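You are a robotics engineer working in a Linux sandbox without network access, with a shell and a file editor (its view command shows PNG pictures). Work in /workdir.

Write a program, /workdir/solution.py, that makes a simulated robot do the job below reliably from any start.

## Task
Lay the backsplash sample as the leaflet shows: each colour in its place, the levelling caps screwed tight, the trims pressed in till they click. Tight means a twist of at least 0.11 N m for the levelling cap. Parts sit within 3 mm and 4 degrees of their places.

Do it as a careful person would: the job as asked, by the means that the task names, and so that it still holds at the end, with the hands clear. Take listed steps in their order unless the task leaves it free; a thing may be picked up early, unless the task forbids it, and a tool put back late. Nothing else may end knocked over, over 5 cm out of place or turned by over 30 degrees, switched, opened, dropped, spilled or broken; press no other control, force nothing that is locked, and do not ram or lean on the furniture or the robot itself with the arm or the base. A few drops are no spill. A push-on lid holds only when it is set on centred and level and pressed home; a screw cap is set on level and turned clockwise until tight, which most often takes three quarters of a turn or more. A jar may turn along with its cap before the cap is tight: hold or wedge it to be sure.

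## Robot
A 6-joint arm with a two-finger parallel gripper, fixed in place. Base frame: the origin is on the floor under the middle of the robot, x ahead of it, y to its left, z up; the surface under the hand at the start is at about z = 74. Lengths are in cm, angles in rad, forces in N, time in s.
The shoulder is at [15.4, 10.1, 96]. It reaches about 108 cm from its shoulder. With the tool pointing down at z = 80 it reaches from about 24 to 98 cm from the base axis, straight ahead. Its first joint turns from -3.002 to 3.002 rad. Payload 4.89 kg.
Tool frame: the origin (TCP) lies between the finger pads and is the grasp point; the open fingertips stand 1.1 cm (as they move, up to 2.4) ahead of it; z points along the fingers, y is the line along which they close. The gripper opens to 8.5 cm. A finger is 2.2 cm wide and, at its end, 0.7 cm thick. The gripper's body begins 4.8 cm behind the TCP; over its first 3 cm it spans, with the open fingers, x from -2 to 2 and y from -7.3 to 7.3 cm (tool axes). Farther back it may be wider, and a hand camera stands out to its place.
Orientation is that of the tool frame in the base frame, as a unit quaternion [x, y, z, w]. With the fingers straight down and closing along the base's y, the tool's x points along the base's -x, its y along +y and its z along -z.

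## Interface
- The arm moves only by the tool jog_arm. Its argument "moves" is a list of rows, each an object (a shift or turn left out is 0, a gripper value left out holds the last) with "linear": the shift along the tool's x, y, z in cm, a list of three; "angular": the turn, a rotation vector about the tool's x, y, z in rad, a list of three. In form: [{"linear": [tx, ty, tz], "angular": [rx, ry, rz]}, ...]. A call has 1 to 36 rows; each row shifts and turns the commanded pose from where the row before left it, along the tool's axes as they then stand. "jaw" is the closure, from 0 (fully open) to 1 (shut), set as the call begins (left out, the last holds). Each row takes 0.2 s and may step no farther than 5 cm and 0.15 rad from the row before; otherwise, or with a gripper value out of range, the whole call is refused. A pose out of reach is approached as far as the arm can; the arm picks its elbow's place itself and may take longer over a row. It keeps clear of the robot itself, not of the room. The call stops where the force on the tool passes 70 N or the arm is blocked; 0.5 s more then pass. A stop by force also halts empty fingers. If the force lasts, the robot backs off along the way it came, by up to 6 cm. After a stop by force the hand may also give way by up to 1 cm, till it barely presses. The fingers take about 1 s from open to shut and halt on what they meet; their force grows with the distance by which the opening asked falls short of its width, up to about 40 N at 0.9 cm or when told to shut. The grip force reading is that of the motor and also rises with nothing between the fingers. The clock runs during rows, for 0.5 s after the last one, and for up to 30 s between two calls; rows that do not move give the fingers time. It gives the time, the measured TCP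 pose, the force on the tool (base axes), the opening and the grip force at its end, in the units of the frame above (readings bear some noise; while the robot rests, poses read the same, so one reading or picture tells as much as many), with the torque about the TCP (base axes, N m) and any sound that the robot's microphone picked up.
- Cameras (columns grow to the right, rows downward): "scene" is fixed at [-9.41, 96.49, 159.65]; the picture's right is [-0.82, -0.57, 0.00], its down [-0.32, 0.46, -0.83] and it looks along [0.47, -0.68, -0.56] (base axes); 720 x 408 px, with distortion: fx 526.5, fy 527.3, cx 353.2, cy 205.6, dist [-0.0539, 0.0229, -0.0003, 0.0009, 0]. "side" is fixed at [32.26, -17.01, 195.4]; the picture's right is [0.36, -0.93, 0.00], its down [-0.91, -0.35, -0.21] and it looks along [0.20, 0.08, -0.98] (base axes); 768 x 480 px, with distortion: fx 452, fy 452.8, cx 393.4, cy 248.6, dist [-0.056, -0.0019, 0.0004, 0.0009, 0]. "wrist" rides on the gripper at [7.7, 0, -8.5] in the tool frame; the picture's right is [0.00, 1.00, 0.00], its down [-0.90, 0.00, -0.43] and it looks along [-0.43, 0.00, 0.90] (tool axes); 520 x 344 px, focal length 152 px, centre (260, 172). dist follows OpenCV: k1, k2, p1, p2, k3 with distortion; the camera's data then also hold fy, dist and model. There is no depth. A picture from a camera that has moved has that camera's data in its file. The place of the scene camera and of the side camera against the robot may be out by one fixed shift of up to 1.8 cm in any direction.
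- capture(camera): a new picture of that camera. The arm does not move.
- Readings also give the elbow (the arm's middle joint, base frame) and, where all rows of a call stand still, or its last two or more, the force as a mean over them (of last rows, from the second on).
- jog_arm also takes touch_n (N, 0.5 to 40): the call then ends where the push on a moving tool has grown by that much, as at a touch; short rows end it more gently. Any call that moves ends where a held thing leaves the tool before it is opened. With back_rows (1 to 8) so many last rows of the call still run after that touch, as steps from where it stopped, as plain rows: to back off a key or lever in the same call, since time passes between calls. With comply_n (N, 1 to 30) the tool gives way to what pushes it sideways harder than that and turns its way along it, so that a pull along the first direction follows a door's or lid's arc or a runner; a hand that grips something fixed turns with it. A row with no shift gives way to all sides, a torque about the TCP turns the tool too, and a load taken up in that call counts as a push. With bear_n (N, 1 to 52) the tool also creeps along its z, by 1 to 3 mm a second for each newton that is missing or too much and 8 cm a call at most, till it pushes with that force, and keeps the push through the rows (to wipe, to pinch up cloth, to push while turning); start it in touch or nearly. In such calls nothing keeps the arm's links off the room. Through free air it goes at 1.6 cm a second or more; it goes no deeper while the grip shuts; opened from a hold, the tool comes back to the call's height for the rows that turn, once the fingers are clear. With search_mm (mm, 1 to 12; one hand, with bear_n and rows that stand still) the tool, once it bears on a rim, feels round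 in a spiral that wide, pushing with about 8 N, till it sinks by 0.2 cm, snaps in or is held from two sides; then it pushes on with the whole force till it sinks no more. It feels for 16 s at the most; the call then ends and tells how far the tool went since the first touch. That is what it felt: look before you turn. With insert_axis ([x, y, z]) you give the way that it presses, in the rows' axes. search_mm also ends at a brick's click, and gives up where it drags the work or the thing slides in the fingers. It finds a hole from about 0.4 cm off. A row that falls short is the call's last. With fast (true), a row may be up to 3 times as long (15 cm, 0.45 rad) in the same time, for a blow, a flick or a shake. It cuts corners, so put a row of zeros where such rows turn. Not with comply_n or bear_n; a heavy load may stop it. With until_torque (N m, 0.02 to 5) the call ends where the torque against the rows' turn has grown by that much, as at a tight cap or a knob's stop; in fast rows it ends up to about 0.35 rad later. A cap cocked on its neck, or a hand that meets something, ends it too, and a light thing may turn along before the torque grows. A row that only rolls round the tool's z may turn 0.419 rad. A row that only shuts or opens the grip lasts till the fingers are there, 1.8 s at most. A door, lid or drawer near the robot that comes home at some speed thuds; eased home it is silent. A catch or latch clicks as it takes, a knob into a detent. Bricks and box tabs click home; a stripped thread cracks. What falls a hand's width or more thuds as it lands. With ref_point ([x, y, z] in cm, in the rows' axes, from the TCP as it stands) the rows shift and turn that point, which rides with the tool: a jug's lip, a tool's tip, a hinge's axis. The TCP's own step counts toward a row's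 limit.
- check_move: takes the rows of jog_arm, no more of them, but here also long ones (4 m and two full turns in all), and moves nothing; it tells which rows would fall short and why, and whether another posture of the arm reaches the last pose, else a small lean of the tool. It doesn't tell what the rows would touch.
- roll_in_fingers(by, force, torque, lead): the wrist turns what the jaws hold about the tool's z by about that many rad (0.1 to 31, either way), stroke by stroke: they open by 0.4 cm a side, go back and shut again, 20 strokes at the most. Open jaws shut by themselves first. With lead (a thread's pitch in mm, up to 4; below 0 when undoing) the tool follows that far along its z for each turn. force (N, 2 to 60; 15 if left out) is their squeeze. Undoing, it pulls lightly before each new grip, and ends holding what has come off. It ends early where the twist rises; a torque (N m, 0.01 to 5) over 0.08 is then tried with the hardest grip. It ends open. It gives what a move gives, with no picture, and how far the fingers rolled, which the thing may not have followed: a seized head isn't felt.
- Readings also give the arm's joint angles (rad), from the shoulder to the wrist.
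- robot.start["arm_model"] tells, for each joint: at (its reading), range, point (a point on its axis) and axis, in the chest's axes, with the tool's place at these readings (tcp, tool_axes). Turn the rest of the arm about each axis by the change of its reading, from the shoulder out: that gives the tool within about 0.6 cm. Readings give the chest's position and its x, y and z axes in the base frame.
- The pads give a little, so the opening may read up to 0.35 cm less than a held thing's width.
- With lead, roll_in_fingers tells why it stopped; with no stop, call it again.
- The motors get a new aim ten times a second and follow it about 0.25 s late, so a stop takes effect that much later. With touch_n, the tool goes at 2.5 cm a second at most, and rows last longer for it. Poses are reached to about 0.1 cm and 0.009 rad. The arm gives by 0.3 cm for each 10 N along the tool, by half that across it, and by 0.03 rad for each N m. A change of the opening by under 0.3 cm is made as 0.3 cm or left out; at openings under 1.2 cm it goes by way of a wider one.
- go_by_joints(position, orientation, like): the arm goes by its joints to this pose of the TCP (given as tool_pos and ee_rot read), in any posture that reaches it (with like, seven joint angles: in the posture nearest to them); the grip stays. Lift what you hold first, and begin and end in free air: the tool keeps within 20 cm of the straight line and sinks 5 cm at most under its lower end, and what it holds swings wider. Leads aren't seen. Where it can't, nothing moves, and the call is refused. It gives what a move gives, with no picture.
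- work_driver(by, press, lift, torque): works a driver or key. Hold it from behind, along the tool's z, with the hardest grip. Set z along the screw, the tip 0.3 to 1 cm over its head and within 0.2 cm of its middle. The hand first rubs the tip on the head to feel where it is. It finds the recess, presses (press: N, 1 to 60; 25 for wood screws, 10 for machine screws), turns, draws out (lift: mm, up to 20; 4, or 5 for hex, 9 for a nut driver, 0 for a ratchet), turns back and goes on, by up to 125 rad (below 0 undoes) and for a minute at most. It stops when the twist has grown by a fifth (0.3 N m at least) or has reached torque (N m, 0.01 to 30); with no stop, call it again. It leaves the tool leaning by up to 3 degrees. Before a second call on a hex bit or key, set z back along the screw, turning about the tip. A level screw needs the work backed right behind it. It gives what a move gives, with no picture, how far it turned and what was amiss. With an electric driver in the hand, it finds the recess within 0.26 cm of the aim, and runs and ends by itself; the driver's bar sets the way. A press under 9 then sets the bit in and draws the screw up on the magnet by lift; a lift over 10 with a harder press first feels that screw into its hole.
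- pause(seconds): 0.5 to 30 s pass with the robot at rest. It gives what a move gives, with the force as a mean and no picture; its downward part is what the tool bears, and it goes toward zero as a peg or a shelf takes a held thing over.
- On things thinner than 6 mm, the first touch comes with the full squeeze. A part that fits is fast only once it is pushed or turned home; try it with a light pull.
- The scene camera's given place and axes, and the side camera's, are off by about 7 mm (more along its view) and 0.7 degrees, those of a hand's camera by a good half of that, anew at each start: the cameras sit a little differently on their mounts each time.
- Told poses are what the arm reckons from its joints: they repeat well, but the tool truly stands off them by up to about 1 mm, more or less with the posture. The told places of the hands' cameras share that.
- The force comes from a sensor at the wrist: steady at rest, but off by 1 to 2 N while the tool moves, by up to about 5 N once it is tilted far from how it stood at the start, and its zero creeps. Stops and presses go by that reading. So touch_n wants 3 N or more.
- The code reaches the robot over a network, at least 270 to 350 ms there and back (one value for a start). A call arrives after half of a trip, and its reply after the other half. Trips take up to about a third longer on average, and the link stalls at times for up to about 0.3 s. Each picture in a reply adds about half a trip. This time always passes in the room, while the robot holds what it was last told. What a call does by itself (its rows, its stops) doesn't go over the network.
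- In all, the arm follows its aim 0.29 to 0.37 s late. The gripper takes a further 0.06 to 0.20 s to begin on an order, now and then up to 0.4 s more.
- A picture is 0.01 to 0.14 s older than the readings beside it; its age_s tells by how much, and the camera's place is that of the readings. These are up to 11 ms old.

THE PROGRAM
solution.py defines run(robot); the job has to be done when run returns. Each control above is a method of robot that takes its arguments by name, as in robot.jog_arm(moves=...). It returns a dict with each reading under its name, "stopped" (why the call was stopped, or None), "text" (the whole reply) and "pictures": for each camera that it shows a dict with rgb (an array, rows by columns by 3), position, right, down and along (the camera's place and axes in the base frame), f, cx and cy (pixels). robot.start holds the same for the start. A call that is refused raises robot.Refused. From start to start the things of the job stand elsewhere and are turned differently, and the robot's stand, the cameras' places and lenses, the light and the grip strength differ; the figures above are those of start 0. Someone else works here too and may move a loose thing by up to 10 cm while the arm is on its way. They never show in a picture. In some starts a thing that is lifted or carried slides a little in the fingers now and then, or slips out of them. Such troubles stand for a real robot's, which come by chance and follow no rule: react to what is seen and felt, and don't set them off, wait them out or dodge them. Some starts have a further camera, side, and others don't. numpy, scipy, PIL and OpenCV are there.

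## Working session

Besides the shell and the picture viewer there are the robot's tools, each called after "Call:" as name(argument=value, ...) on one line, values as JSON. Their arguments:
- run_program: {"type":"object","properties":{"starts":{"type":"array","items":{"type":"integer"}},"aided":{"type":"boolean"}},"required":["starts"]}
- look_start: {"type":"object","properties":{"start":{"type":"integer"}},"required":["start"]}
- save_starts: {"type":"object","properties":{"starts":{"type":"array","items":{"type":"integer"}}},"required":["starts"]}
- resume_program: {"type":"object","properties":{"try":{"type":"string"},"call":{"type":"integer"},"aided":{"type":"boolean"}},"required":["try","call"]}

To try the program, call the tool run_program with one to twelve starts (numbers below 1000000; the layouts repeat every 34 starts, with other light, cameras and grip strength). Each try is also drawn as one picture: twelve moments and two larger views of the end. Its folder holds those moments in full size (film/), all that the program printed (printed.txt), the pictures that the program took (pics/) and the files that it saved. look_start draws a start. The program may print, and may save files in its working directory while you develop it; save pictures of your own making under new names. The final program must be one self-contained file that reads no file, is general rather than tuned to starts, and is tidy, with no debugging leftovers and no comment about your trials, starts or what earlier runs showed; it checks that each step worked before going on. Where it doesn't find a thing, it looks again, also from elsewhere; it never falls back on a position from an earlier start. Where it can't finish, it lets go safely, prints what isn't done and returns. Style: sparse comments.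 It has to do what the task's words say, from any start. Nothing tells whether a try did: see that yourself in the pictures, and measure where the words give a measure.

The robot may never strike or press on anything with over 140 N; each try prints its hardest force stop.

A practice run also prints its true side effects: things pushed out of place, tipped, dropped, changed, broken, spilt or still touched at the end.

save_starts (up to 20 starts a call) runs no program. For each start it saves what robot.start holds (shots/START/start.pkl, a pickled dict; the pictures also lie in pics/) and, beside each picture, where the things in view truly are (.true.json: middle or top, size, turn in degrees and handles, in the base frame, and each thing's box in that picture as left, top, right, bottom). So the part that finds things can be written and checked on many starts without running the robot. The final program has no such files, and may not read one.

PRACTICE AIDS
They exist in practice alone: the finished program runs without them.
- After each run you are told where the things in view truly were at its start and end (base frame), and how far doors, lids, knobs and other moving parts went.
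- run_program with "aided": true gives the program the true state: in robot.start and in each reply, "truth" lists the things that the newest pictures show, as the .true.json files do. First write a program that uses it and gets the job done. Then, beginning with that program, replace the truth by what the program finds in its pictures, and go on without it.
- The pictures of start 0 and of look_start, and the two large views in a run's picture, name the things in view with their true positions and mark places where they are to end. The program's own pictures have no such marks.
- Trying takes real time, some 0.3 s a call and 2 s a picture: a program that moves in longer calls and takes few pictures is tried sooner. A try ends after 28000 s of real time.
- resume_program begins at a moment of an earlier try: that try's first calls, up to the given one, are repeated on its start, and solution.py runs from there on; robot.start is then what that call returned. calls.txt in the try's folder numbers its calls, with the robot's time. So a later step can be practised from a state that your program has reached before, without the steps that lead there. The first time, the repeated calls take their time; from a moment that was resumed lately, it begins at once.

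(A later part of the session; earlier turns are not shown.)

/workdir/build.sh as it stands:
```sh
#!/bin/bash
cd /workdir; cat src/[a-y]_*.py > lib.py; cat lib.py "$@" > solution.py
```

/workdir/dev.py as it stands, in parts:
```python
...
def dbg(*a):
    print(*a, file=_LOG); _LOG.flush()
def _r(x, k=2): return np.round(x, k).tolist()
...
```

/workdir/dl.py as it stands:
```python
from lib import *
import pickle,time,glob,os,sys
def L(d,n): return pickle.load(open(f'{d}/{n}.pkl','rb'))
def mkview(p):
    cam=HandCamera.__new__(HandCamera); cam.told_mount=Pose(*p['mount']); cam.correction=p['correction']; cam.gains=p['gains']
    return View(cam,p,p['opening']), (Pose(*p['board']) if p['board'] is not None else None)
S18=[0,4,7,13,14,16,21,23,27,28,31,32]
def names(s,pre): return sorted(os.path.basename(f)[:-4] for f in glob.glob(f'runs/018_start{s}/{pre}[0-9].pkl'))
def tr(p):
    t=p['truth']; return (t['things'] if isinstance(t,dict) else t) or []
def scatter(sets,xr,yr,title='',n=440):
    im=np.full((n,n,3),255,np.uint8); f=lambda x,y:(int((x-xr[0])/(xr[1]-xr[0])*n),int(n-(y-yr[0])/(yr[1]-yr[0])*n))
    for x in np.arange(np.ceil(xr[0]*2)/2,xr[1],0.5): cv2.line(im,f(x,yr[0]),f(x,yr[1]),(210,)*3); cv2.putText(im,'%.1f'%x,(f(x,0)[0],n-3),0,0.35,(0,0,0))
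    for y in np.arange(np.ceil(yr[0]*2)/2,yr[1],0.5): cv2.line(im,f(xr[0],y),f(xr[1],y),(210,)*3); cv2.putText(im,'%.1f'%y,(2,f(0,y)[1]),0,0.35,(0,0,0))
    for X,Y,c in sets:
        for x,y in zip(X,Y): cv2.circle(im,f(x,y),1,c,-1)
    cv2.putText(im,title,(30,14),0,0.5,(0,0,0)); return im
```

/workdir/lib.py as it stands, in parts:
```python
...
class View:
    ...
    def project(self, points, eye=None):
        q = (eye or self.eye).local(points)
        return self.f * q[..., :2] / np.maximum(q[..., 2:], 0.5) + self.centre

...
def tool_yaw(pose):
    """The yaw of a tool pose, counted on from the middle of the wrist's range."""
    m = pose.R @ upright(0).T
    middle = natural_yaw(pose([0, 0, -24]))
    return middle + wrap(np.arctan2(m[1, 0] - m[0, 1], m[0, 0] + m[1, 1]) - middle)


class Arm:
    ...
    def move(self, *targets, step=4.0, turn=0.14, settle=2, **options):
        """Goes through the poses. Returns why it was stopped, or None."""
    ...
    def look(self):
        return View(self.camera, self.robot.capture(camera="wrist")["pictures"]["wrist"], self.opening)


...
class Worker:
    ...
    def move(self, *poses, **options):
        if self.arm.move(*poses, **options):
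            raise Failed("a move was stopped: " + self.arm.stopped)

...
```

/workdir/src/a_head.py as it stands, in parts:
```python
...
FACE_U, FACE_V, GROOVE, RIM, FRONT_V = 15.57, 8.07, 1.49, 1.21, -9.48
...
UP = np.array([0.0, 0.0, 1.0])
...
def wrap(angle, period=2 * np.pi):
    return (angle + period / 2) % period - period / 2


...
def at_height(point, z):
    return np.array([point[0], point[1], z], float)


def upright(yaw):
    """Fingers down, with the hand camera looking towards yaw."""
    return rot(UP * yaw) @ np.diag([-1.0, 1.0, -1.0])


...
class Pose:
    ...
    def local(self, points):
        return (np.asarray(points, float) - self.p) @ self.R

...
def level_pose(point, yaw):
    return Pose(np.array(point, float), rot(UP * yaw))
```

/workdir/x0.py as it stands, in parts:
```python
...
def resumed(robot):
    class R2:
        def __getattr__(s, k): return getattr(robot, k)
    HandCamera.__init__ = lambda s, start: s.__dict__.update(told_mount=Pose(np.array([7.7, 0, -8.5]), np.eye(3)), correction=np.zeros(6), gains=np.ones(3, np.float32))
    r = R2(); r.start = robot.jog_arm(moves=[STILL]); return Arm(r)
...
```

View /workdir/start0/pics/000_scene.png

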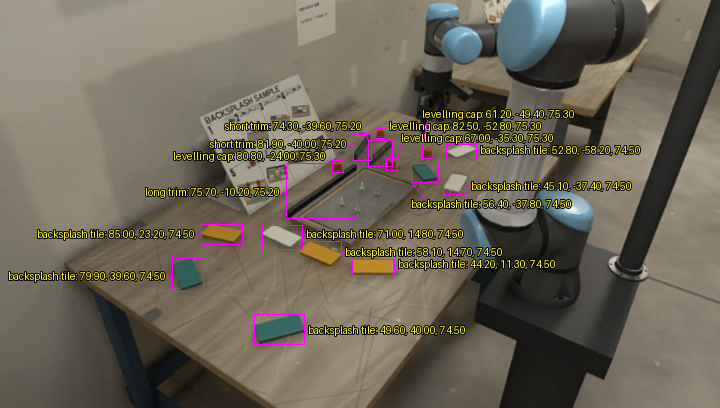

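```bash
cd /workdir && cat x0.py; ls runs | tail -20; ls runs/020_start3 | head -30; ls runs/020_start3/film; python sum.py 020 | cut -c1-900
```

```text
BOARD = level_pose([62.56, 9.91, 76.0], -1.5695)
def trav(arm, p, yaw, z=84):
    g = arm.goal
    arm.move(Pose(at_height(g.p, max(z, g.p[2])), g.R), Pose(at_height(p, max(z, p[2])), upright(yaw)), Pose(np.array(p, float), upright(yaw)))
def pick_tile(arm, c, yaw, tag):
    yaw = wrap(yaw, np.pi)
    arm.grip(8.52)
    trav(arm, [c[0], c[1], 83], yaw); arm.look(tag+'a')
    arm.grip(6.8)
    arm.move(Pose(at_height(c, 74+2.11+0.15), upright(yaw)), step=2); arm.look(tag+'b')
    arm.grip(0); arm.wait(); arm.look(tag+'c')
    arm.shift(UP*5); arm.look(tag+'d')
def probe(arm, d, n=4, dist=0.6):
    p0 = arm.goal
    arm.shift(np.array(d)*dist, step=0.05, touch_n=n); arm.wait(); dbg('probe', _r(d), 'local', _r(BOARD.local(arm.pose.p)), 'F', _r(arm.force@BOARD.R, 1))
    arm.move(p0)
def txt(arm): dbg('   | ' + ' | '.join(l for l in arm.reply['text'].split('\n') if not l.startswith(('time', 'tool_pos', 'ee_rot', 'contact_f', 'ft_t', 'opening', 'finger_f', 'joint a', 'elbow', 'chest', 'joints allow'))))
def resumed(robot):
    class R2:
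        def __getattr__(s, k): return getattr(robot, k)
    HandCamera.__init__ = lambda s, start: s.__dict__.update(told_mount=Pose(np.array([7.7, 0, -8.5]), np.eye(3)), correction=np.zeros(6), gains=np.ones(3, np.float32))
    r = R2(); r.start = robot.jog_arm(moves=[STILL]); return Arm(r)
B = level_pose([62.62, 9.95, 76], BOARD.yaw)
def put_short(arm, c, z0, side=1):
    yaw = BOARD.yaw+np.pi/2; h = 2.41+1.65
    arm.grip(3.5); trav(arm, [c[0], c[1], z0+h], yaw, 85); arm.grip(0); arm.shift(UP*3)
    trav(arm, B([side*16.3, 0, h+1]), yaw, 85)
    for du, dv in ((0, 0), (0, 0.1), (0, -0.1), (0.1, 0), (-0.1, 0), (0.1, 0.1), (-0.1, -0.1), (0.1, -0.1), (-0.1, 0.1)):
        arm.move(Pose(B([side*16.3+du, dv, h+0.25]), upright(yaw))); t0 = arm.torque
        arm.shift(-UP*0.8, step=0.1, touch_n=4); z = B.local(arm.pose.p)[2]-h; dbg('try', du, dv, _r(B.local(arm.pose.p)), round(z, 2))
        if z < -0.3: break
        arm.shift(UP*0.3, settle=0)
    arm.grip(2.5); arm.shift(UP*1.6); dbg(near_truth(arm, 'short', B.p)); arm.grip(0)
    arm.shift(-UP*1.2, step=0.1, touch_n=3); dbg('top', _r(B.local(arm.pose.p)[2]-2.39))
    for k in range(10):
        arm.shift(-UP*0.3, step=0.1); dbg('press', _r(B.local(arm.pose.p)-[0, 0, 2.39]), _r(arm.force@B.R, 1), arm.reply.get('heard'))
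        if arm.force[2] > 55 or arm.reply.get('heard') or arm.stopped: break
    arm.move(Pose(B([side*16.3, 0, 2.39+2.4]), upright(yaw))); arm.shift(-UP*1.2, step=0.1, touch_n=3); dbg('top', _r(B.local(arm.pose.p)[2]-2.39)); arm.shift(UP*0.5)
    arm.grip(3); arm.move(Pose(B([side*16.3, 0, h-0.45]), upright(yaw))); arm.grip(0)
    arm.shift(UP*0.8, step=0.1, touch_n=6); dbg('pull', arm.stopped, _r(arm.force), arm.reply.get('heard')); dbg(near_truth(arm, 'short', B.p))
def roll(arm, t, yaw):
    V = B.R[:, 1]
    arm.grip(4.5); g = at_height(np.array(t['centre']) - 6.5*heading(yaw), 74+2.36+0.25)
    trav(arm, g+UP*5, yaw); arm.move(Pose(g, upright(yaw))); arm.grip(0); arm.shift(UP*5)
    held = Pose(g, upright(yaw)).inverse() @ level_pose(t['centre'], yaw)
    side = -1; phi = np.radians(70)
    def tool(phi, up):
        R = BOARD.R @ rot([0, side*phi, 0]) @ rot(UP*np.pi/2)
        return Pose(BOARD([side*11.5, -5.5, 1+1.25*np.sin(phi)+0.7*np.cos(phi)+up]), R) @ held.inverse()
    p = tool(0, 4); arm.move(Pose(at_height(arm.goal.p, 84), arm.goal.R), Pose(at_height(p.p, 84), p.R), p)
    arm.move(*[tool(phi*k/10, 4-0.25*k) for k in range(1, 11)])
    arm.shift(-UP*2, step=0.1, touch_n=3); arm.grip(4.3)
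    arm.shift(-V*3.5, step=1); arm.shift(UP*6); arm.move(Pose(BOARD([side*11.5, -5.5, 9]), upright(BOARD.yaw+np.pi/2))); t = near_truth(arm, 'short', BOARD.p); dbg(t); return t
018_start27
018_start28
018_start31
018_start32
018_start4
018_start7
019_start1
019_start14
020_start0
020_start11
020_start13
020_start16
020_start18
020_start2
020_start23
020_start3
020_start33
020_start4
020_start7
020_start9
calls.txt
film
film.png
log.txt
p0.pkl
p1.pkl
p10.pkl
p11.pkl
p12.pkl
p13.pkl
p14.pkl
p15.pkl
p16.pkl
p17.pkl
p18.pkl
p19.pkl
p2.pkl
p20.pkl
p21.pkl
p22.pkl
p23.pkl
p24.pkl
p25.pkl
p26.pkl
p27.pkl
p28.pkl
p29.pkl
p3.pkl
p30.pkl
p31.pkl
00_0s.png
01_24s.png
02_57s.png
03_87s.png
04_106s.png
05_126s.png
06_158s.png
07_189s.png
08_233s.png
09_282s.png
10_354s.png
11_421s.png
start0 srch-0.05 c241 PROBLEM close_row a finger came down on a tile c249 PROBLEM close_row a finger came down on a tile c257 PROBLEM close_row a finger came down on a tile c265 PROBLEM close_row a finger came down on a tile c273 PROBLEM close_row a finger came down on a tile c276 END 614.8 | Not done: a finger came down on a tile
start2 srch0.01 i(0,0)0.25 i(0.1,0)0.23 P2.39/None/57.8/2.38 c388 PROBLEM fit_trim the long is not between the fingers c393 PROBLEM fit_trim there is no way to get at the long i(0,0)0.99 i(0.1,0)1.02 i(-0.1,0)0.98 i(0,0.1)0.19 P1.52/None/57.6/1.51 c434 PROBLEM fit_trim the long is not between the fingers c439 PROBLEM fit_trim there is no way to get at the long c443 PROBLEM fit_trim there is no way to get at the long c446 END 1372.5 | Not done: there is no way to get at the long
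start3 srch-0.06 c79 PROBLEM lay_tile stopped in row 10: the held thing left the tool c81 LOST tile [10.5, -0.0, 6.1] c92 PROBLEM lay_tile stopped in row 18: the held thing left the tool c94 LOST tile [10.6, 0.1, 6.0] srch2.00 srch1.99 srch1.98 c124 PROBLEM lay_tile the tile does not go down between the spacers srch2.18 srch2.18 srch2.18 c158 PROBLEM lay_tile the tile does not go down between the spacers c172 PROBLEM lay_tile stopped in row 3: the held thing left the tool c174 LOST tile [12.1, -18.1, 6.1] c178 END 420.9 | Not done: a move was stopped: stopped in row 3: the held thing left the tool; the commanded pose is now the measured one
start4 srch0.32 srch0.29 srch0.26 c78 PROBLEM lay_tile the tile does not go down between the spacers c300 tile (-1, 0) white white 0.98 [0.04, 0.16] -2.1 srch-0.07 c397 hold long  [0.0, -0.01, -0.01] [0.0, 0.002, 0.005] 0.41 0 i(0,0)1.24 i(0.1,0)1.23 i(-0.1,0)1.23 i(0,0.1)1.22 i(0,-0.1)1.22 i(0.2,0)1.21 i(-0.2,0)0.42 i(0.1,0.1)0.42 i(-0.1,-0.1)0.40 i(0.1,-0.1)0.52 i(-0.1,0.1)0.48 i(0.3,0)0.52 i(-0.3,0)0.31 c436 PROBLEM fit_trim the trim does not enter its groove i(0,0)0.13 P2.12/snap/29.8/2.03 R-1 R-1 i(0,0)0.44 i(0.1,0)0.27 i(-0.1,0)0.44 i(0,0.1)0.43 i(0,-0.1)0.40 i(0.2,0)0.15 P2.03/None/54.0/2.02 c557 PROBLEM fit_trim stopped in row 3: the held thing left the tool c559 LOST short [-16.3, -6.6, 7.0] c660 PROBLEM fit_trim no  short was found c710 PROBLEM fit_trim no  short was found c760 PROBLEM fit_trim no  short was found c810 PROBLEM fit_trim no  short was found c813 END 2095.9 | Not 
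start7 c79 hold tile teal [-0.58, 0.05, -0.02] [0.0, 0.002, 0.003] 0.29 1 c87 top 1.65 srch0.93 srch0.96 srch0.96 c163 PROBLEM lay_tile the tile does not go down between the spacers srch1.00 srch1.00 srch0.96 c197 PROBLEM lay_tile the tile does not go down between the spacers srch1.01 srch0.98 srch1.00 c231 PROBLEM lay_tile the tile does not go down between the spacers srch0.96 srch0.97 srch0.97 c265 PROBLEM lay_tile the tile does not go down between the spacers srch0.99 srch0.97 srch0.98 c299 PROBLEM lay_tile the tile does not go down between the spacers c306 END 859.0 | Not done: the tile does not go down between the spacers
start9 srch0.00 srch0.00 srch-0.04 c243 PROBLEM close_row a finger came down on a tile c251 PROBLEM close_row a finger came down on a tile c259 PROBLEM close_row a finger came down on a tile c267 PROBLEM close_row a finger came down on a tile c275 PROBLEM close_row a finger came down on a tile c278 END 635.0 | Not done: a finger came down on a tile
start11 c38 PROBLEM lay_tile the tile is not between the fingers srch-0.05 c156 PROBLEM lay_tile stopped in row 8: the held thing left the tool c158 LOST tile [-2.2, -6.2, 6.1] srch-0.00 srch0.01 srch0.03 c304 tile (0, -1) teal teal 0.74 [-0.33, 0.39] 0.3 srch-0.04 c384 tile (0, -1) teal teal 0.53 [-0.29, 0.38] 0.3 i(0,0)0.13 P2.18/snap/29.2/2.07 R-1 i(0,0)0.35 i(0.1,0)0.09 P2.16/snap/14.8/2.06 R-1 i(0,0)0.22 P2.03/None/55.2/2.02 R-1 R-1 i(0,0)0.44 i(0.1,0)0.08 P2.15/snap/18.2/2.04 c547 tile (0, -1) teal teal 0.57 [-0.28, 0.37] 0.4 c549 tile (1, 0) teal teal 0.85 [0.23, -0.08] -1.1 c550 END 1554.8 | 
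start13 c59 PROBLEM lay_tile stopped in row 14: the held thing left the tool c61 LOST tile [-3.9, -1.4, 6.2] c91 PROBLEM lay_tile stopped in row 1: the held thing left the tool c93 LOST tile [15.9, -16.6, 6.2] srch0.18 c171 PROBLEM lay_tile stopped in row 9: the held thing left the tool c173 LOST tile [-11.5, 8.5, 6.2] c187 PROBLEM lay_tile the tile is not under the fingertip c195 PROBLEM lay_tile the tile is not under the fingertip c203 PROBLEM lay_tile the tile is not under the fingertip c211 PROBLEM lay_tile the tile is not under the fingertip c214 END 504.3 | Not done: the tile is not under the fingertip
start16 srch-0.02 srch-0.06 srch-0.01 c108 PROBLEM lay_tile stopped in row 3: the held thing left the tool c110 LOST tile [-31.9, -3.0, 6.1] srch0.09 c282 tile (-1, 0) white white 0.81 [0.3, 0.09] -0.3 srch-0.05 srch-0.07 srch-0.05 srch-0.05 c370 tile (-1, 0) white white 0.56 [0.24, 0.13] -0.4 i(0,0)0.40 i(0.1,0)0.38 i(-0.1,0)0.36 i(0,0.1)0.46 i(0,-0.1)0.07 P2.18/snap/31.1/2.06 i(0,0)2.08 i(0.1,0)2.05 i(-0.1,0)1.79 i(0,0.1)1.75 i(0,-0.1)1.70 i(0.2,0)1.74 i(-0.2,0)1.63 i(0.1,0.1)1.52 i(-0.1,-0.1)1.50 i(0.1,-0.1)1.50 i(-0.1,0.1)1.52 i(0.3,0)1.50 i(-0.3,0)1.49 c458 PROBLEM fit_trim the trim does not enter its groove i(0,0)1.48 i(0.1,0)1.52 i(-0.1,0)1.48 i(0,0.1)1.47 i(0,-0.1)1.50 i(0.2,0)1.49 i(-0.2,0)1.48 i(0.1,0.1)1.50 i(-0.1,-0.1)1.49 i(0.1,-0.1)1.48 i(-0.1,0.1)1.48 i(0.3,0)1.49 i(-0.3,0)1.49 c513 PROBLEM fit_trim the trim does not enter its groove i(0,0)1.48 i(0.1,0)1.45 i(-0.1,0)1.46 i
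start18 i(0,0)1.13 i(0.1,0)1.13 i(-0.1,0)1.05 i(0,0.1)0.15 P2.15/snap/30.4/2.05 R-1 i(0,0)0.44 i(0.1,0)0.12 P2.16/snap/15.4/2.05 R-1 i(0,0)0.42 i(0.1,0)0.38 i(-0.1,0)0.43 i(0,0.1)0.42 i(0,-0.1)0.37 i(0.2,0)0.10 P2.15/snap/17.4/2.04 c549 END 1539.5 | 
start23 c38 PROBLEM lay_tile the tile is not between the fingers c70 PROBLEM lay_tile stopped in row 15: the held thing left the tool c72 LOST tile [-10.5, 0.0, 6.2] srch1.60 c90 hold tile white [0.52, -0.08, -0.01] [0.0, 0.0, 0.001] 0.23 1 srch1.47 c96 hold tile white [0.63, -0.14, -0.01] [-0.0, 0.002, -0.001] 0.24 1 srch1.41 c102 hold tile white [0.8, -0.03, -0.01] [-0.0, 0.001, -0.0] 0.18 1 c102 PROBLEM lay_tile the tile does not go down between the spacers srch1.49 c124 hold tile white [-0.65, 0.01, -0.0] [0.0, -0.0, 0.001] 0.15 1 srch1.49 c130 hold tile white [-0.73, 0.11, -0.01] [0.0, -0.001, -0.0] 0.24 1 srch1.42 c136 hold tile white [-0.83, 0.02, -0.0] [-0.0, -0.002, -0.001] 0.18 1 c136 PROBLEM lay_tile the tile does not go down between the spacers srch1.59 c158 hold tile white [-0.58, 0.11, -0.01] [0.0, -0.002, -0.003] 0.31 1 srch1.46 c164 hold tile white [-0.71, 0.15, -0.02] [-
start33 srch-0.13 srch-0.14 srch1.33 srch1.24 c93 hold tile teal [0.0, 0.15, -0.0] [-0.0, 0.001, -0.0] 0.35 1 srch0.62 c99 hold tile teal [-0.74, 0.05, -0.05] [0.0, 0.011, -0.003] 0.63 2 c99 PROBLEM lay_tile the tile does not go down between the spacers srch1.28 srch1.03 c127 hold tile teal [0.13, 0.12, -0.02] [0.0, 0.003, 0.001] 0.37 1 srch-0.16 c183 top 0.94 srch1.28 srch1.06 c247 hold tile teal [0.06, 0.07, -0.01] [-0.0, 0.004, -0.001] 0.38 1 srch0.30 c253 hold tile teal [0.14, 0.14, -0.01] [-0.0, 0.004, -0.001] 0.35 1 c253 PROBLEM lay_tile the tile does not go down between the spacers srch0.03 srch-0.02 srch-0.03 c344 tile (-1, 0) white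 white 0.74 [0.4, 0.26] 0.8 c344 tile (-1, -1) amber amber 0.98 [-0.53, -0.36] 0.8 c346 tile (0, 0) amber amber 1.0 [0.22, -0.56] 2.8 c346 tile (0, -1) teal teal 0.52 [0.3, -0.18] 1.7 c348 tile (1, 0) teal teal 0.99 [0.23, 0.09] 3.9 c348 tile (1, -1) w
```

```bash
cd /workdir && python - <<'E'
from dl import *
p=L('runs/020_start33','p5')
print(sorted({t['name'] for t in tr(p)}))
print([t for t in tr(p) if 'board' in t['name'] or 'spacer' in t['name']])
print(p['truth'].keys() if isinstance(p['truth'],dict) else None)
E
grep -n "seat\|searched\|^hold\|^top\|pushed" runs/020_start33/log.txt | head -50 | cut -c1-110; sed -n '/c39 /,/c52 /p' runs/020_start33/log.txt | cut -c1-200
```

```text
['backsplash tile', 'levelling cap', 'long trim', 'short trim']
[]
None
44:hold tile amber [0.14, -0.03, -0.04] [-0.0, 0.004, -0.003] 0.88 2
48:seat 0 0 0.46 [2.0, -9.0, 0.0]
50:searched -0.13 None
56:top 0.98
68:hold tile white [-0.03, -0.02, -0.02] [0.0, 0.002, -0.0] 0.9 2
72:seat -1 0 0.67 [3.0, -2.0, 0.0]
74:searched -0.14 stopped in row 4: it sank and bears again, or is held from two sides; the commanded pose is 
80:top 0.99
92:hold tile teal [0.19, -0.02, -0.08] [-0.0, 0.017, 0.004] 0.93 2
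96:seat 1 0 2.53 [1.0, -7.0, 0.0]
98:searched 1.33 stopped in row 4: it sank and bears again, or is held from two sides; the commanded pose is n
101:hold tile teal [-0.12, -0.03, 0.04] [0.0, 0.006, -0.002] 0.5 1
105:seat 1 0 1.77 [-8.0, 5.0, 0.0]
107:searched 1.24 None
110:hold tile teal [0.0, 0.15, -0.0] [-0.0, 0.001, -0.0] 0.35 1
114:seat 1 0 1.19 [-6.0, -0.0, 0.0]
116:searched 0.62 None
119:hold tile teal [-0.74, 0.05, -0.05] [0.0, 0.011, -0.003] 0.63 2
137:hold tile teal [0.19, -0.02, -0.07] [-0.0, 0.014, 0.002] 0.95 2
141:seat 1 0 2.46 [-0.0, 5.0, 0.0]
143:searched 1.28 stopped in row 4: it sank and bears again, or is held from two sides; the commanded pose is 
146:hold tile teal [-0.02, 0.0, 0.03] [-0.0, 0.008, -0.002] 0.59 1
150:seat 1 0 1.66 [1.0, 2.0, 0.0]
152:searched 1.03 stopped in row 4: it sank and bears again, or is held from two sides; the commanded pose is 
155:hold tile teal [0.13, 0.12, -0.02] [0.0, 0.003, 0.001] 0.37 1
159:seat 1 0 1.43 [9.0, 11.0, 0.0]
161:searched -0.16 stopped in row 4: it sank and bears again, or is held from two sides; the commanded pose is
167:top 0.97
173:pushed 1 0 0 0.16
178:pushed -1 0 0 0.78
190:hold tile white [-0.03, -0.02, -0.02] [0.0, 0.004, 0.0] 0.93 2
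194:seat 0 1 -0.0 [-6.5, -1.5, 0.0]
200:top 0.97
212:hold tile teal [0.17, -0.0, -0.08] [-0.0, 0.009, -0.005] 0.93 2
216:seat -1 1 -0.01 [-10.0, 1.4, 0.0]
222:top 0.94
234:hold tile amber [0.12, -0.04, -0.03] [0.0, 0.021, -0.001] 0.86 2
238:seat 1 1 -0.02 [-10.0, -2.3, 0.0]
244:top 0.97
250:pushed -1 1 1 0.04
255:pushed 0 1 1 -0.01
260:pushed 1 1 1 -0.06
266:pushed 1 1 0 -0.0
271:pushed -1 1 0 0.01
283:hold tile teal [0.19, -0.03, -0.06] [-0.0, 0.016, -0.001] 0.91 2
287:seat 0 -1 2.51 [1.0, 8.0, 0.0]
289:searched 1.28 stopped in row 4: it sank and bears again, or is held from two sides; the commanded pose is 
292:hold tile teal [-0.01, -0.01, 0.02] [-0.0, 0.009, -0.002] 0.57 1
296:seat 0 -1 1.88 [3.0, -9.0, 0.0]
298:searched 1.06 stopped in row 4: it sank and bears again, or is held from two sides; the commanded pose is 
  c39 t85 rise<pick p [64.12, 34.81, 79.52] y0.074 F [-1.1, 0.3, -1.6] T [-0.05, -0.16, -0.03] op 5.00/36  
  c40 t90 go<bring p [62.66, 9.91, 81.94] y-1.571 F [-0.6, -0.3, -0.9] T [0.03, -0.08, -0.01] op 5.00/37  
  c41 PIC p16 measure_hold<bring
hold tile amber [0.14, -0.03, -0.04] [-0.0, 0.004, -0.003] 0.88 2
  c42 t92 lay_tile<work p [62.63, 10.04, 81.71] y-1.571 F [-1.1, 0.1, -0.4] T [-0.02, -0.16, -0.01] op 5.00/37  
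  c43 t94 touch<lay_tile p [62.64, 10.06, 79.54] y-1.571 F [-0.2, 0.0, -0.7] T [-0.02, -0.03, 0.0] op 5.00/37  
  c44 t96 touch<sink p [62.65, 9.98, 79.01] y-1.571 F [-1.5, -2.6, -1.2] T [-0.04, -0.07, -0.02] op 5.00/36 stopped in row 7: the force on the tool changed by as much a 
seat 0 0 0.46 [2.0, -9.0, 0.0]
  c45 t110 lay_tile<work p [61.78, 9.5, 78.42] y-1.534 F [4.0, 2.1, -1.9] T [0.03, -0.17, 0.46] op 5.03/37  
searched -0.13 None
  c46 t112 grip<let_go p [61.78, 9.5, 78.4] y-1.534 F [0.0, 0.3, 0.2] T [-0.05, 0.01, -0.01] op 5.44/0  
  c47 t114 rise<let_go p [61.59, 9.49, 80.97] y-1.551 F [-0.8, 0.4, 0.0] T [-0.07, -0.1, -0.03] op 5.44/0  
  c48 t116 grip<feel p [61.59, 9.49, 80.97] y-1.551 F [-0.5, 0.2, 0.1] T [-0.03, -0.06, -0.02] op 0.00/27  
  c49 t117 feel<lay_tile p [61.59, 9.48, 80.56] y-1.551 F [-0.4, 0.1, 0.3] T [-0.02, -0.06, -0.01] op 0.00/27  
  c50 t120 touch<feel p [61.61, 9.5, 79.42] y-1.551 F [-0.1, -0.2, 0.8] T [0.03, -0.07, -0.01] op 0.00/28 stopped in row 10: the force on the tool changed by as much  
top 0.98
  c51 t121 rise<lay_tile p [61.59, 9.49, 80.4] y-1.551 F [-0.5, 0.4, -0.4] T [-0.05, -0.07, -0.02] op 0.00/28  
  c52 t124 grip<look_at p [61.6, 9.49, 80.41] y-1.551 F [-0.2, 0.2, -0.2] T [-0.03, -0.03, -0.02] op 7.00/0  
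```

```bash
cd /workdir && for s in 0 2 3 4 7 9 11 13 16 18 23 33; do echo -n "s$s: "; grep "^seat" runs/020_start$s/log.txt | head -9 | awk '{printf "(%s,%s)%s ",$2,$3,$4}'; echo; done; python - <<'E'
from dl import *
for s in (0,2,3,4,7,9,11,13,16,18,23,33):
    p=L(f'runs/020_start{s}','p16'); B=Pose(*p['board']); 
    for n in range(1,17):
        q=L(f'runs/020_start{s}',f'p{n}'); t=[t for t in tr(q) if 'board' in t['name']]
        if t: break
    t=t[0]
    print(s,np.round(B.local(t['centre']),2),round(np.degrees(B.yaw),2),t.get('turn'), np.round(p['correction'],3))
E
```

```text
s0: (0,0)-0.01 (-1,0)-0.02 (1,0)0.01 (0,1)0.06 (-1,1)0.04 (1,1)-0.01 (0,-1)0.57 (-1,-1)-0.01 (1,-1)-0.01 
s2: (0,0)0.03 (-1,0)-0.01 (1,0)0.01 (0,1)0.09 (-1,1)0.09 (1,1)0.12 (0,-1)0.56 (-1,-1)0.03 (1,-1)0.1 
s3: (0,0)0.45 (-1,0)-0.02 (1,0)1.99 (1,0)2.05 (1,0)2.39 (1,0)2.2 (1,0)2.2 (1,0)2.2 
s4: (0,0)-0.01 (-1,0)0.36 (-1,0)0.32 (-1,0)0.79 (-1,0)-0.01 (1,0)-0.01 (0,1)-0.0 (-1,1)0.01 (1,1)-0.04 
s7: (0,0)-0.03 (-1,0)-0.01 (1,0)0.15 (0,1)0.1 (-1,1)0.05 (1,1)1.4 (1,1)0.98 (1,1)0.95 (1,1)1.03 
s9: (0,0)0.52 (-1,0)0.02 (1,0)0.54 (0,1)0.03 (-1,1)0.05 (1,1)0.06 (0,-1)0.53 (-1,-1)0.02 (1,-1)0.01 
s11: (0,0)0.46 (-1,0)-0.02 (1,0)-0.02 (0,1)0.02 (-1,1)0.06 (1,1)-0.01 (0,-1)0.46 (-1,-1)0.96 (1,-1)0.64 
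s13: (0,0)-0.02 (-1,0)-0.0 (1,0)0.02 (0,1)-0.0 (-1,1)0.28 
s16: (0,0)0.51 (-1,0)0.52 (1,0)0.57 (0,1)-0.02 (-1,1)0.0 (1,1)-0.01 (0,-1)0.74 (-1,-1)0.01 (1,-1)0.01 
s18: (0,0)0.03 (-1,0)0.18 (1,0)0.02 (0,1)-0.0 (-1,1)0.05 (1,1)0.02 (0,-1)0.0 (-1,-1)0.01 (1,-1)0.0 
s23: (0,0)0.0 (-1,0)2.25 (-1,0)1.83 (-1,0)1.47 (-1,0)1.82 (-1,0)1.52 (-1,0)1.47 (-1,0)2.07 (-1,0)1.62 
s33: (0,0)0.46 (-1,0)0.67 (1,0)2.53 (1,0)1.77 (1,0)1.19 (1,0)2.46 (1,0)1.66 (1,0)1.43 (0,1)-0.0 Traceback (most recent call last):
  File "<stdin>", line 7, in <module>
IndexError: list index out of range
```

```bash
cd /workdir && grep -n "PIC" runs/020_start33/log.txt | sed -n '15,30p' | cut -c1-70; python - <<'E'
from dl import *
ims=[]
for n in ('p16','p18','p20','p21'):
    p=L('runs/020_start33',n); v,B=mkview(p)
    im=np.ascontiguousarray(p['rgb'][:,:,::-1]); k=3
    im=cv2.resize(im,None,fx=k,fy=k,interpolation=cv2.INTER_CUBIC)
    for a in(-1,1):
        for b in(-1,1):
            for z in (0,2.7):
                q=v.project(B([a*5.2,b*2.7,z]))*k+1; cv2.circle(im,tuple(q.round().astype(int)),2,(0,0,255),-1)
    for c in ([FACE_U,FACE_V],[-FACE_U,FACE_V]):
        q=v.project(B([*c,0]))*k+1; cv2.circle(im,tuple(q.round().astype(int)),2,(255,0,0),-1)
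    ims.append(im[150:800,330:1230])
cv2.imwrite('v/s.png',np.vstack([np.hstack(ims[:2]),np.hstack(ims[2:])]))
E
```

```text
33:  c32 PIC p14 look_at<survey
36:  c34 PIC p15 look_at<inspect
43:  c41 PIC p16 measure_hold<bring
60:  c54 PIC p17 look_at<inspect
67:  c61 PIC p18 measure_hold<bring
84:  c74 PIC p19 look_at<inspect
91:  c81 PIC p20 measure_hold<bring
100:  c87 PIC p21 measure_hold<lay_tile
109:  c93 PIC p22 measure_hold<lay_tile
118:  c99 PIC p23 measure_hold<lay_tile
129:  c108 PIC p24 look_at<inspect
136:  c115 PIC p25 measure_hold<bring
145:  c121 PIC p26 measure_hold<lay_tile
154:  c127 PIC p27 measure_hold<lay_tile
182:  c149 PIC p28 look_at<inspect
189:  c156 PIC p29 measure_hold<bring
```

View /workdir/v/s.png

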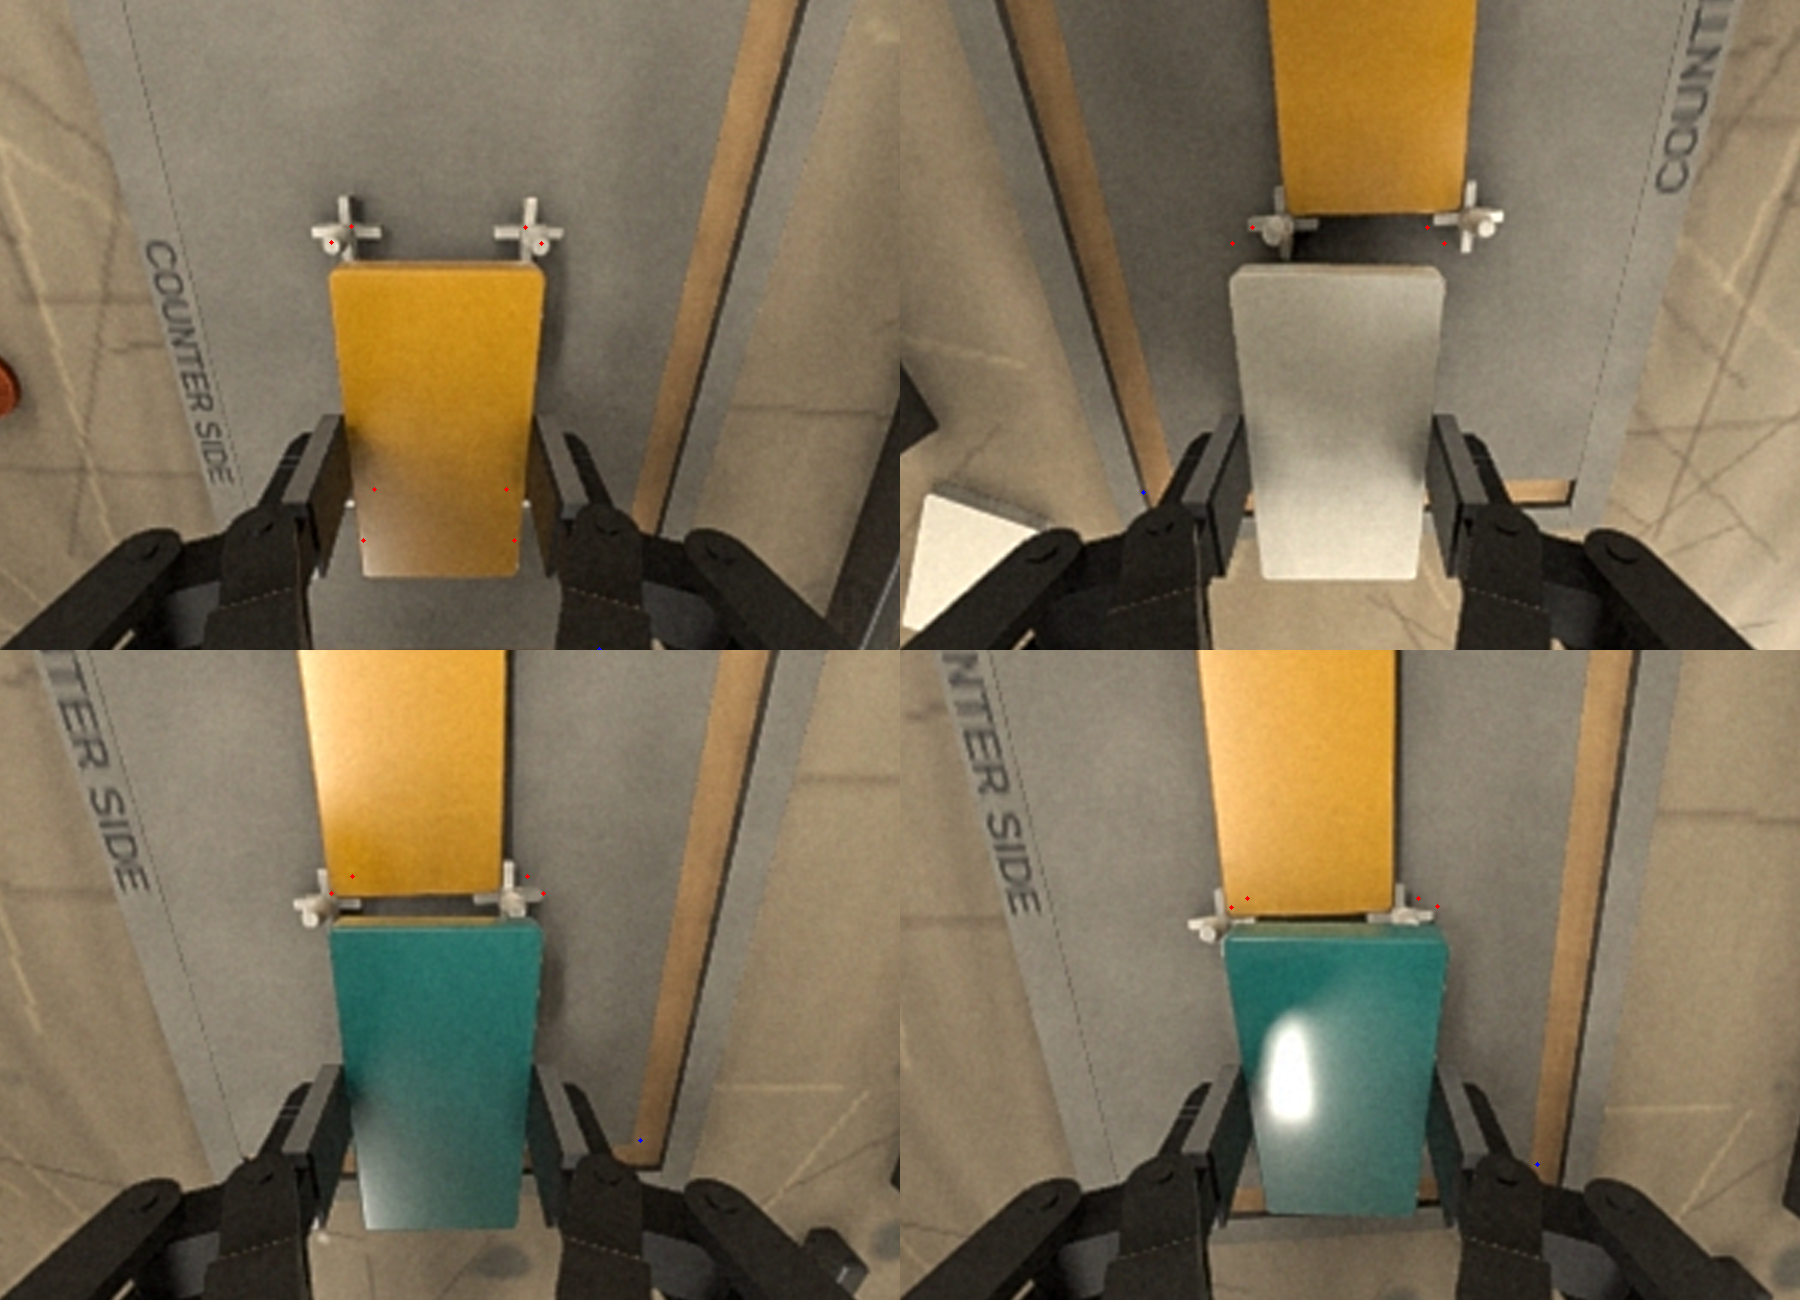

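```bash
cd /workdir
python - <<'E'
from dl import *
p=L('runs/020_start33','p16'); print(p['board'][0], Pose(*p['board']).yaw, p['held'])
E
sed -n 40,46p runs/020_start33/calls.txt | cut -c1-200
```

```text
[62.60391102  9.99194133 76.05025178] -1.5719467338852822 ('tile', 'amber', array([10.,  5.,  1.]), array([0.09288159, 0.        , 2.49974822]), array([[-1.,  0.,  0.],
       [ 0.,  1.,  0.],
       [ 0.,  0., -1.]]))
40 89.8 s jog_arm
41 90.1 s capture
42 91.7 s jog_arm
43 94.1 s jog_arm
44 96.4 s jog_arm
45 110.2 s jog_arm
46 112.0 s jog_arm
```

```bash
cd /workdir && cat > x10.py <<'E'
def run(robot):
    arm = resumed(robot)
    B = level_pose([62.604, 9.992, 76.05], -1.57195)
    z0 = 76.0+2.5
    R = upright(B.yaw)
    for dv in (0.2, 0.1, 0, -0.1, -0.2):
        for du in (-0.3, -0.2, -0.1, 0, 0.1, 0.2):
            p = at_height(B([du, dv, 0]), z0)
            arm.move(Pose(p+1.0*UP, R), step=0.5, settle=3); F0, T0 = arm.force, arm.torque; q0 = B.local(arm.pose.p)
            arm.move(Pose(p-0.3*UP, R), step=0.1, touch_n=3); h = arm.pose.p[2]-z0
            arm.move(Pose(at_height(p, arm.pose.p[2]-0.2), R), step=0.1, settle=4)
            F, T = (arm.force-F0)@B.R, (arm.torque-T0)@B.R
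            dbg('G', du, dv, 'at', _r(q0[:2]), 'yaw %.3f' % wrap(tool_yaw(arm.pose)-B.yaw), 'h %.2f %.2f' % (h, arm.pose.p[2]-z0), 'd', _r(B.local(arm.pose.p)[:2]-q0[:2]), 'F', _r(F, 1), 'cop', _r(100*np.cross(UP, T)[:2]/max(F[2], 1), 1), 'Tz %.2f' % T[2])
            arm.move(Pose(p+1.0*UP, R), step=0.4, settle=0)
    arm.look()
E
./build.sh dev.py x0.py x10.py
```

```text
(no output)
```

Call:
resume_program(try="020_start33", call=43, aided=true)

```text
start 33: the program ran to its end; ended at 316 s after 122 calls; force stops 0; side effects: tiles tile4 is still touched; picture: runs/021_start33/film.png
truly, at the start (base frame, cm): backsplash tile middle [45.4, 41.5, 74.5], turned 26.0 degrees; backsplash tile middle [80.9, 32.0, 74.5], turned -119.0 degrees; backsplash tile middle [72.4, 59.4, 74.5], turned 76.0 degrees; backsplash tile middle [71.1, -14.1, 74.5], turned -4.0 degrees; backsplash tile middle [64.0, 34.8, 74.5], turned 4.0 degrees; backsplash tile middle [51.9, 52.6, 74.5], turned -161.0 degrees; backsplash tile middle [73.3, 48.6, 74.5], turned -13.0 degrees; backsplash tile middle [54.8, -19.2, 74.5], turned -9.0 degrees; backsplash tile middle [46.3, -32.2, 74.5], turned 99.0 degrees; levelling cap middle [74.5, -24.2, 75.3], turned 120.0 degrees; levelling cap middle [43.6, 8.9, 75.3], turned -110.0 degrees; levelling cap middle [81.0, -33.5, 75.3], turned -90.0 degrees; levelling cap middle [59.5, -41.5, 75.3], turned 169.0 degrees; long trim middle [82.5, 7.0, 75.2], turned -82.0 degrees; short trim middle [82.1, -20.8, 75.2], turned 0.0 degrees; short trim middle [90.1, -22.1, 74.7], turned -11.0 degrees
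truly, at the end (base frame, cm): backsplash tile middle [45.4, 41.5, 74.5], turned 26.0 degrees; backsplash tile middle [80.9, 32.0, 74.5], turned -119.0 degrees; backsplash tile middle [72.4, 59.4, 74.5], turned 76.0 degrees; backsplash tile middle [71.1, -14.1, 74.5], turned -4.0 degrees; backsplash tile middle [62.4, 9.9, 77.5], turned -90.0 degrees; backsplash tile middle [51.9, 52.6, 74.5], turned -161.0 degrees; backsplash tile middle [73.3, 48.6, 74.5], turned -13.0 degrees; backsplash tile middle [54.8, -19.2, 74.5], turned -9.0 degrees; backsplash tile middle [46.3, -32.2, 74.5], turned 99.0 degrees; levelling cap middle [74.5, -24.2, 75.3], turned 120.0 degrees; levelling cap middle [43.6, 8.9, 75.3], turned -110.0 degrees; levelling cap middle [81.0, -33.5, 75.3], turned -90.0 degrees; levelling cap middle [59.5, -41.5, 75.3], turned 169.0 degrees; long trim middle [82.5, 7.0, 75.2], turned -82.0 degrees; short trim middle [82.1, -20.8, 75.2], turned 0.0 degrees; short trim middle [90.1, -22.1, 74.7], turned -11.0 degrees
```

```bash
cd /workdir && d=$(ls -d runs/021*); grep "^G" $d/log.txt
```

```text
G -0.3 0.2 at [-0.08, 0.06] yaw 0.007 h 0.92 0.89 d [-0.04, 0.02] F [-0.7, -3.3, 1.8] cop [-8.3, 3.9] Tz 0.17
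G -0.2 0.2 at [-0.13, 0.08] yaw 0.004 h 0.93 0.86 d [0.02, -0.01] F [1.6, -1.8, 5.6] cop [-4.3, 1.4] Tz 0.04
G -0.1 0.2 at [-0.08, 0.11] yaw -0.000 h 0.84 0.71 d [0.08, 0.05] F [1.6, 0.2, 2.5] cop [-6.0, 2.0] Tz -0.03
G 0 0.2 at [0.01, 0.17] yaw -0.002 h 0.66 0.63 d [0.0, -0.03] F [0.0, -5.7, 4.3] cop [-3.5, 1.6] Tz 0.08
G 0.1 0.2 at [0.08, 0.22] yaw -0.000 h 0.81 0.74 d [0.01, -0.04] F [0.5, -2.4, 3.7] cop [-1.9, 3.2] Tz 0.05
G 0.2 0.2 at [0.15, 0.16] yaw -0.005 h 0.89 0.76 d [0.02, 0.0] F [-0.2, -1.8, 1.4] cop [5.0, 0.7] Tz -0.08
G -0.3 0.1 at [-0.12, 0.02] yaw -0.002 h 0.97 0.93 d [-0.01, -0.0] F [0.5, -0.2, 1.9] cop [-2.6, -1.1] Tz 0.06
G -0.2 0.1 at [-0.14, 0.03] yaw -0.002 h 0.89 0.84 d [-0.0, 0.03] F [0.5, -1.6, 3.0] cop [-3.7, 4.3] Tz 0.04
G -0.1 0.1 at [-0.04, 0.12] yaw -0.002 h 0.64 0.57 d [0.04, -0.04] F [1.0, -2.4, 5.4] cop [-2.0, 2.2] Tz 0.05
G 0 0.1 at [-0.04, 0.12] yaw -0.002 h 0.71 0.61 d [0.05, -0.01] F [-0.8, -1.3, 3.0] cop [2.3, 1.3] Tz 0.06
G 0.1 0.1 at [0.06, 0.16] yaw -0.002 h 0.57 0.44 d [0.03, -0.07] F [0.1, -0.3, 0.7] cop [-4.0, -2.0] Tz 0.03
G 0.2 0.1 at [0.15, 0.12] yaw -0.002 h 0.66 0.64 d [-0.01, -0.0] F [-1.9, -2.9, 5.8] cop [0.5, 0.9] Tz 0.12
G -0.3 0 at [-0.14, 0.02] yaw -0.002 h 0.84 0.83 d [-0.01, 0.01] F [1.4, -0.6, 2.6] cop [-2.7, 3.5] Tz 0.02
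G -0.2 0 at [-0.16, 0.02] yaw -0.002 h 0.74 0.73 d [0.06, 0.04] F [2.6, 1.3, 3.1] cop [-2.9, -2.9] Tz 0.04
G -0.1 0 at [-0.13, 0.03] yaw -0.002 h 0.71 0.66 d [0.05, 0.04] F [1.2, 0.4, 2.0] cop [-2.5, -0.0] Tz 0.00
G 0 0 at [-0.07, 0.01] yaw -0.002 h 0.54 0.30 d [0.06, 0.06] F [0.5, -0.4, 0.6] cop [-7.0, 7.0] Tz 0.00
G 0.1 0 at [0.05, -0.01] yaw -0.002 h 0.04 0.03 d [-0.0, 0.06] F [0.1, -1.6, 7.2] cop [3.3, 1.9] Tz -0.06
G 0.2 0 at [0.2, -0.0] yaw -0.002 h 0.59 0.58 d [-0.11, 0.06] F [-2.7, -2.0, 2.9] cop [-0.3, 3.1] Tz 0.00
G -0.3 -0.1 at [-0.14, -0.02] yaw -0.005 h 1.09 1.09 d [-0.03, 0.02] F [-0.0, 0.9, 1.4] cop [-7.9, -2.2] Tz -0.06
G -0.2 -0.1 at [-0.17, -0.0] yaw -0.005 h 0.84 0.81 d [0.01, 0.02] F [0.5, 0.3, 1.8] cop [-4.4, -8.3] Tz 0.07
G -0.1 -0.1 at [-0.13, -0.09] yaw -0.005 h 0.78 0.70 d [0.04, -0.03] F [-0.2, -1.1, 1.6] cop [-0.6, 1.2] Tz 0.03
G 0 -0.1 at [-0.06, -0.16] yaw 0.001 h 0.57 0.58 d [0.05, 0.07] F [-1.5, 2.6, 2.8] cop [1.8, -1.1] Tz 0.07
G 0.1 -0.1 at [0.06, -0.12] yaw 0.001 h 0.61 0.61 d [0.01, 0.02] F [-2.0, 1.4, 2.5] cop [-0.4, 6.0] Tz 0.06
G 0.2 -0.1 at [0.09, -0.14] yaw 0.004 h 0.85 0.74 d [0.03, 0.03] F [0.3, 0.4, 1.2] cop [1.7, -3.3] Tz 0.03
G -0.3 -0.2 at [-0.07, -0.18] yaw -0.005 h 0.93 0.86 d [-0.03, 0.04] F [-1.7, 1.5, 2.6] cop [-1.9, 0.4] Tz -0.11
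G -0.2 -0.2 at [-0.15, -0.18] yaw -0.005 h 0.78 0.71 d [0.01, -0.01] F [0.2, 0.3, 1.8] cop [-2.2, -7.8] Tz 0.04
G -0.1 -0.2 at [-0.09, -0.23] yaw -0.000 h 0.64 0.64 d [0.04, 0.05] F [-2.3, 1.9, 2.3] cop [8.7, 0.9] Tz 0.10
G 0 -0.2 at [0.02, -0.22] yaw 0.001 h 0.63 0.62 d [0.01, 0.07] F [-1.8, 2.4, 5.6] cop [3.0, 0.9] Tz 0.13
G 0.1 -0.2 at [0.05, -0.2] yaw 0.001 h 0.91 0.84 d [0.01, -0.02] F [1.4, 1.0, 1.4] cop [7.1, -2.8] Tz 0.09
G 0.2 -0.2 at [0.06, -0.17] yaw 0.004 h 0.96 0.81 d [0.08, 0.02] F [1.2, 0.2, 3.6] cop [2.8, 0.0] Tz 0.06
```

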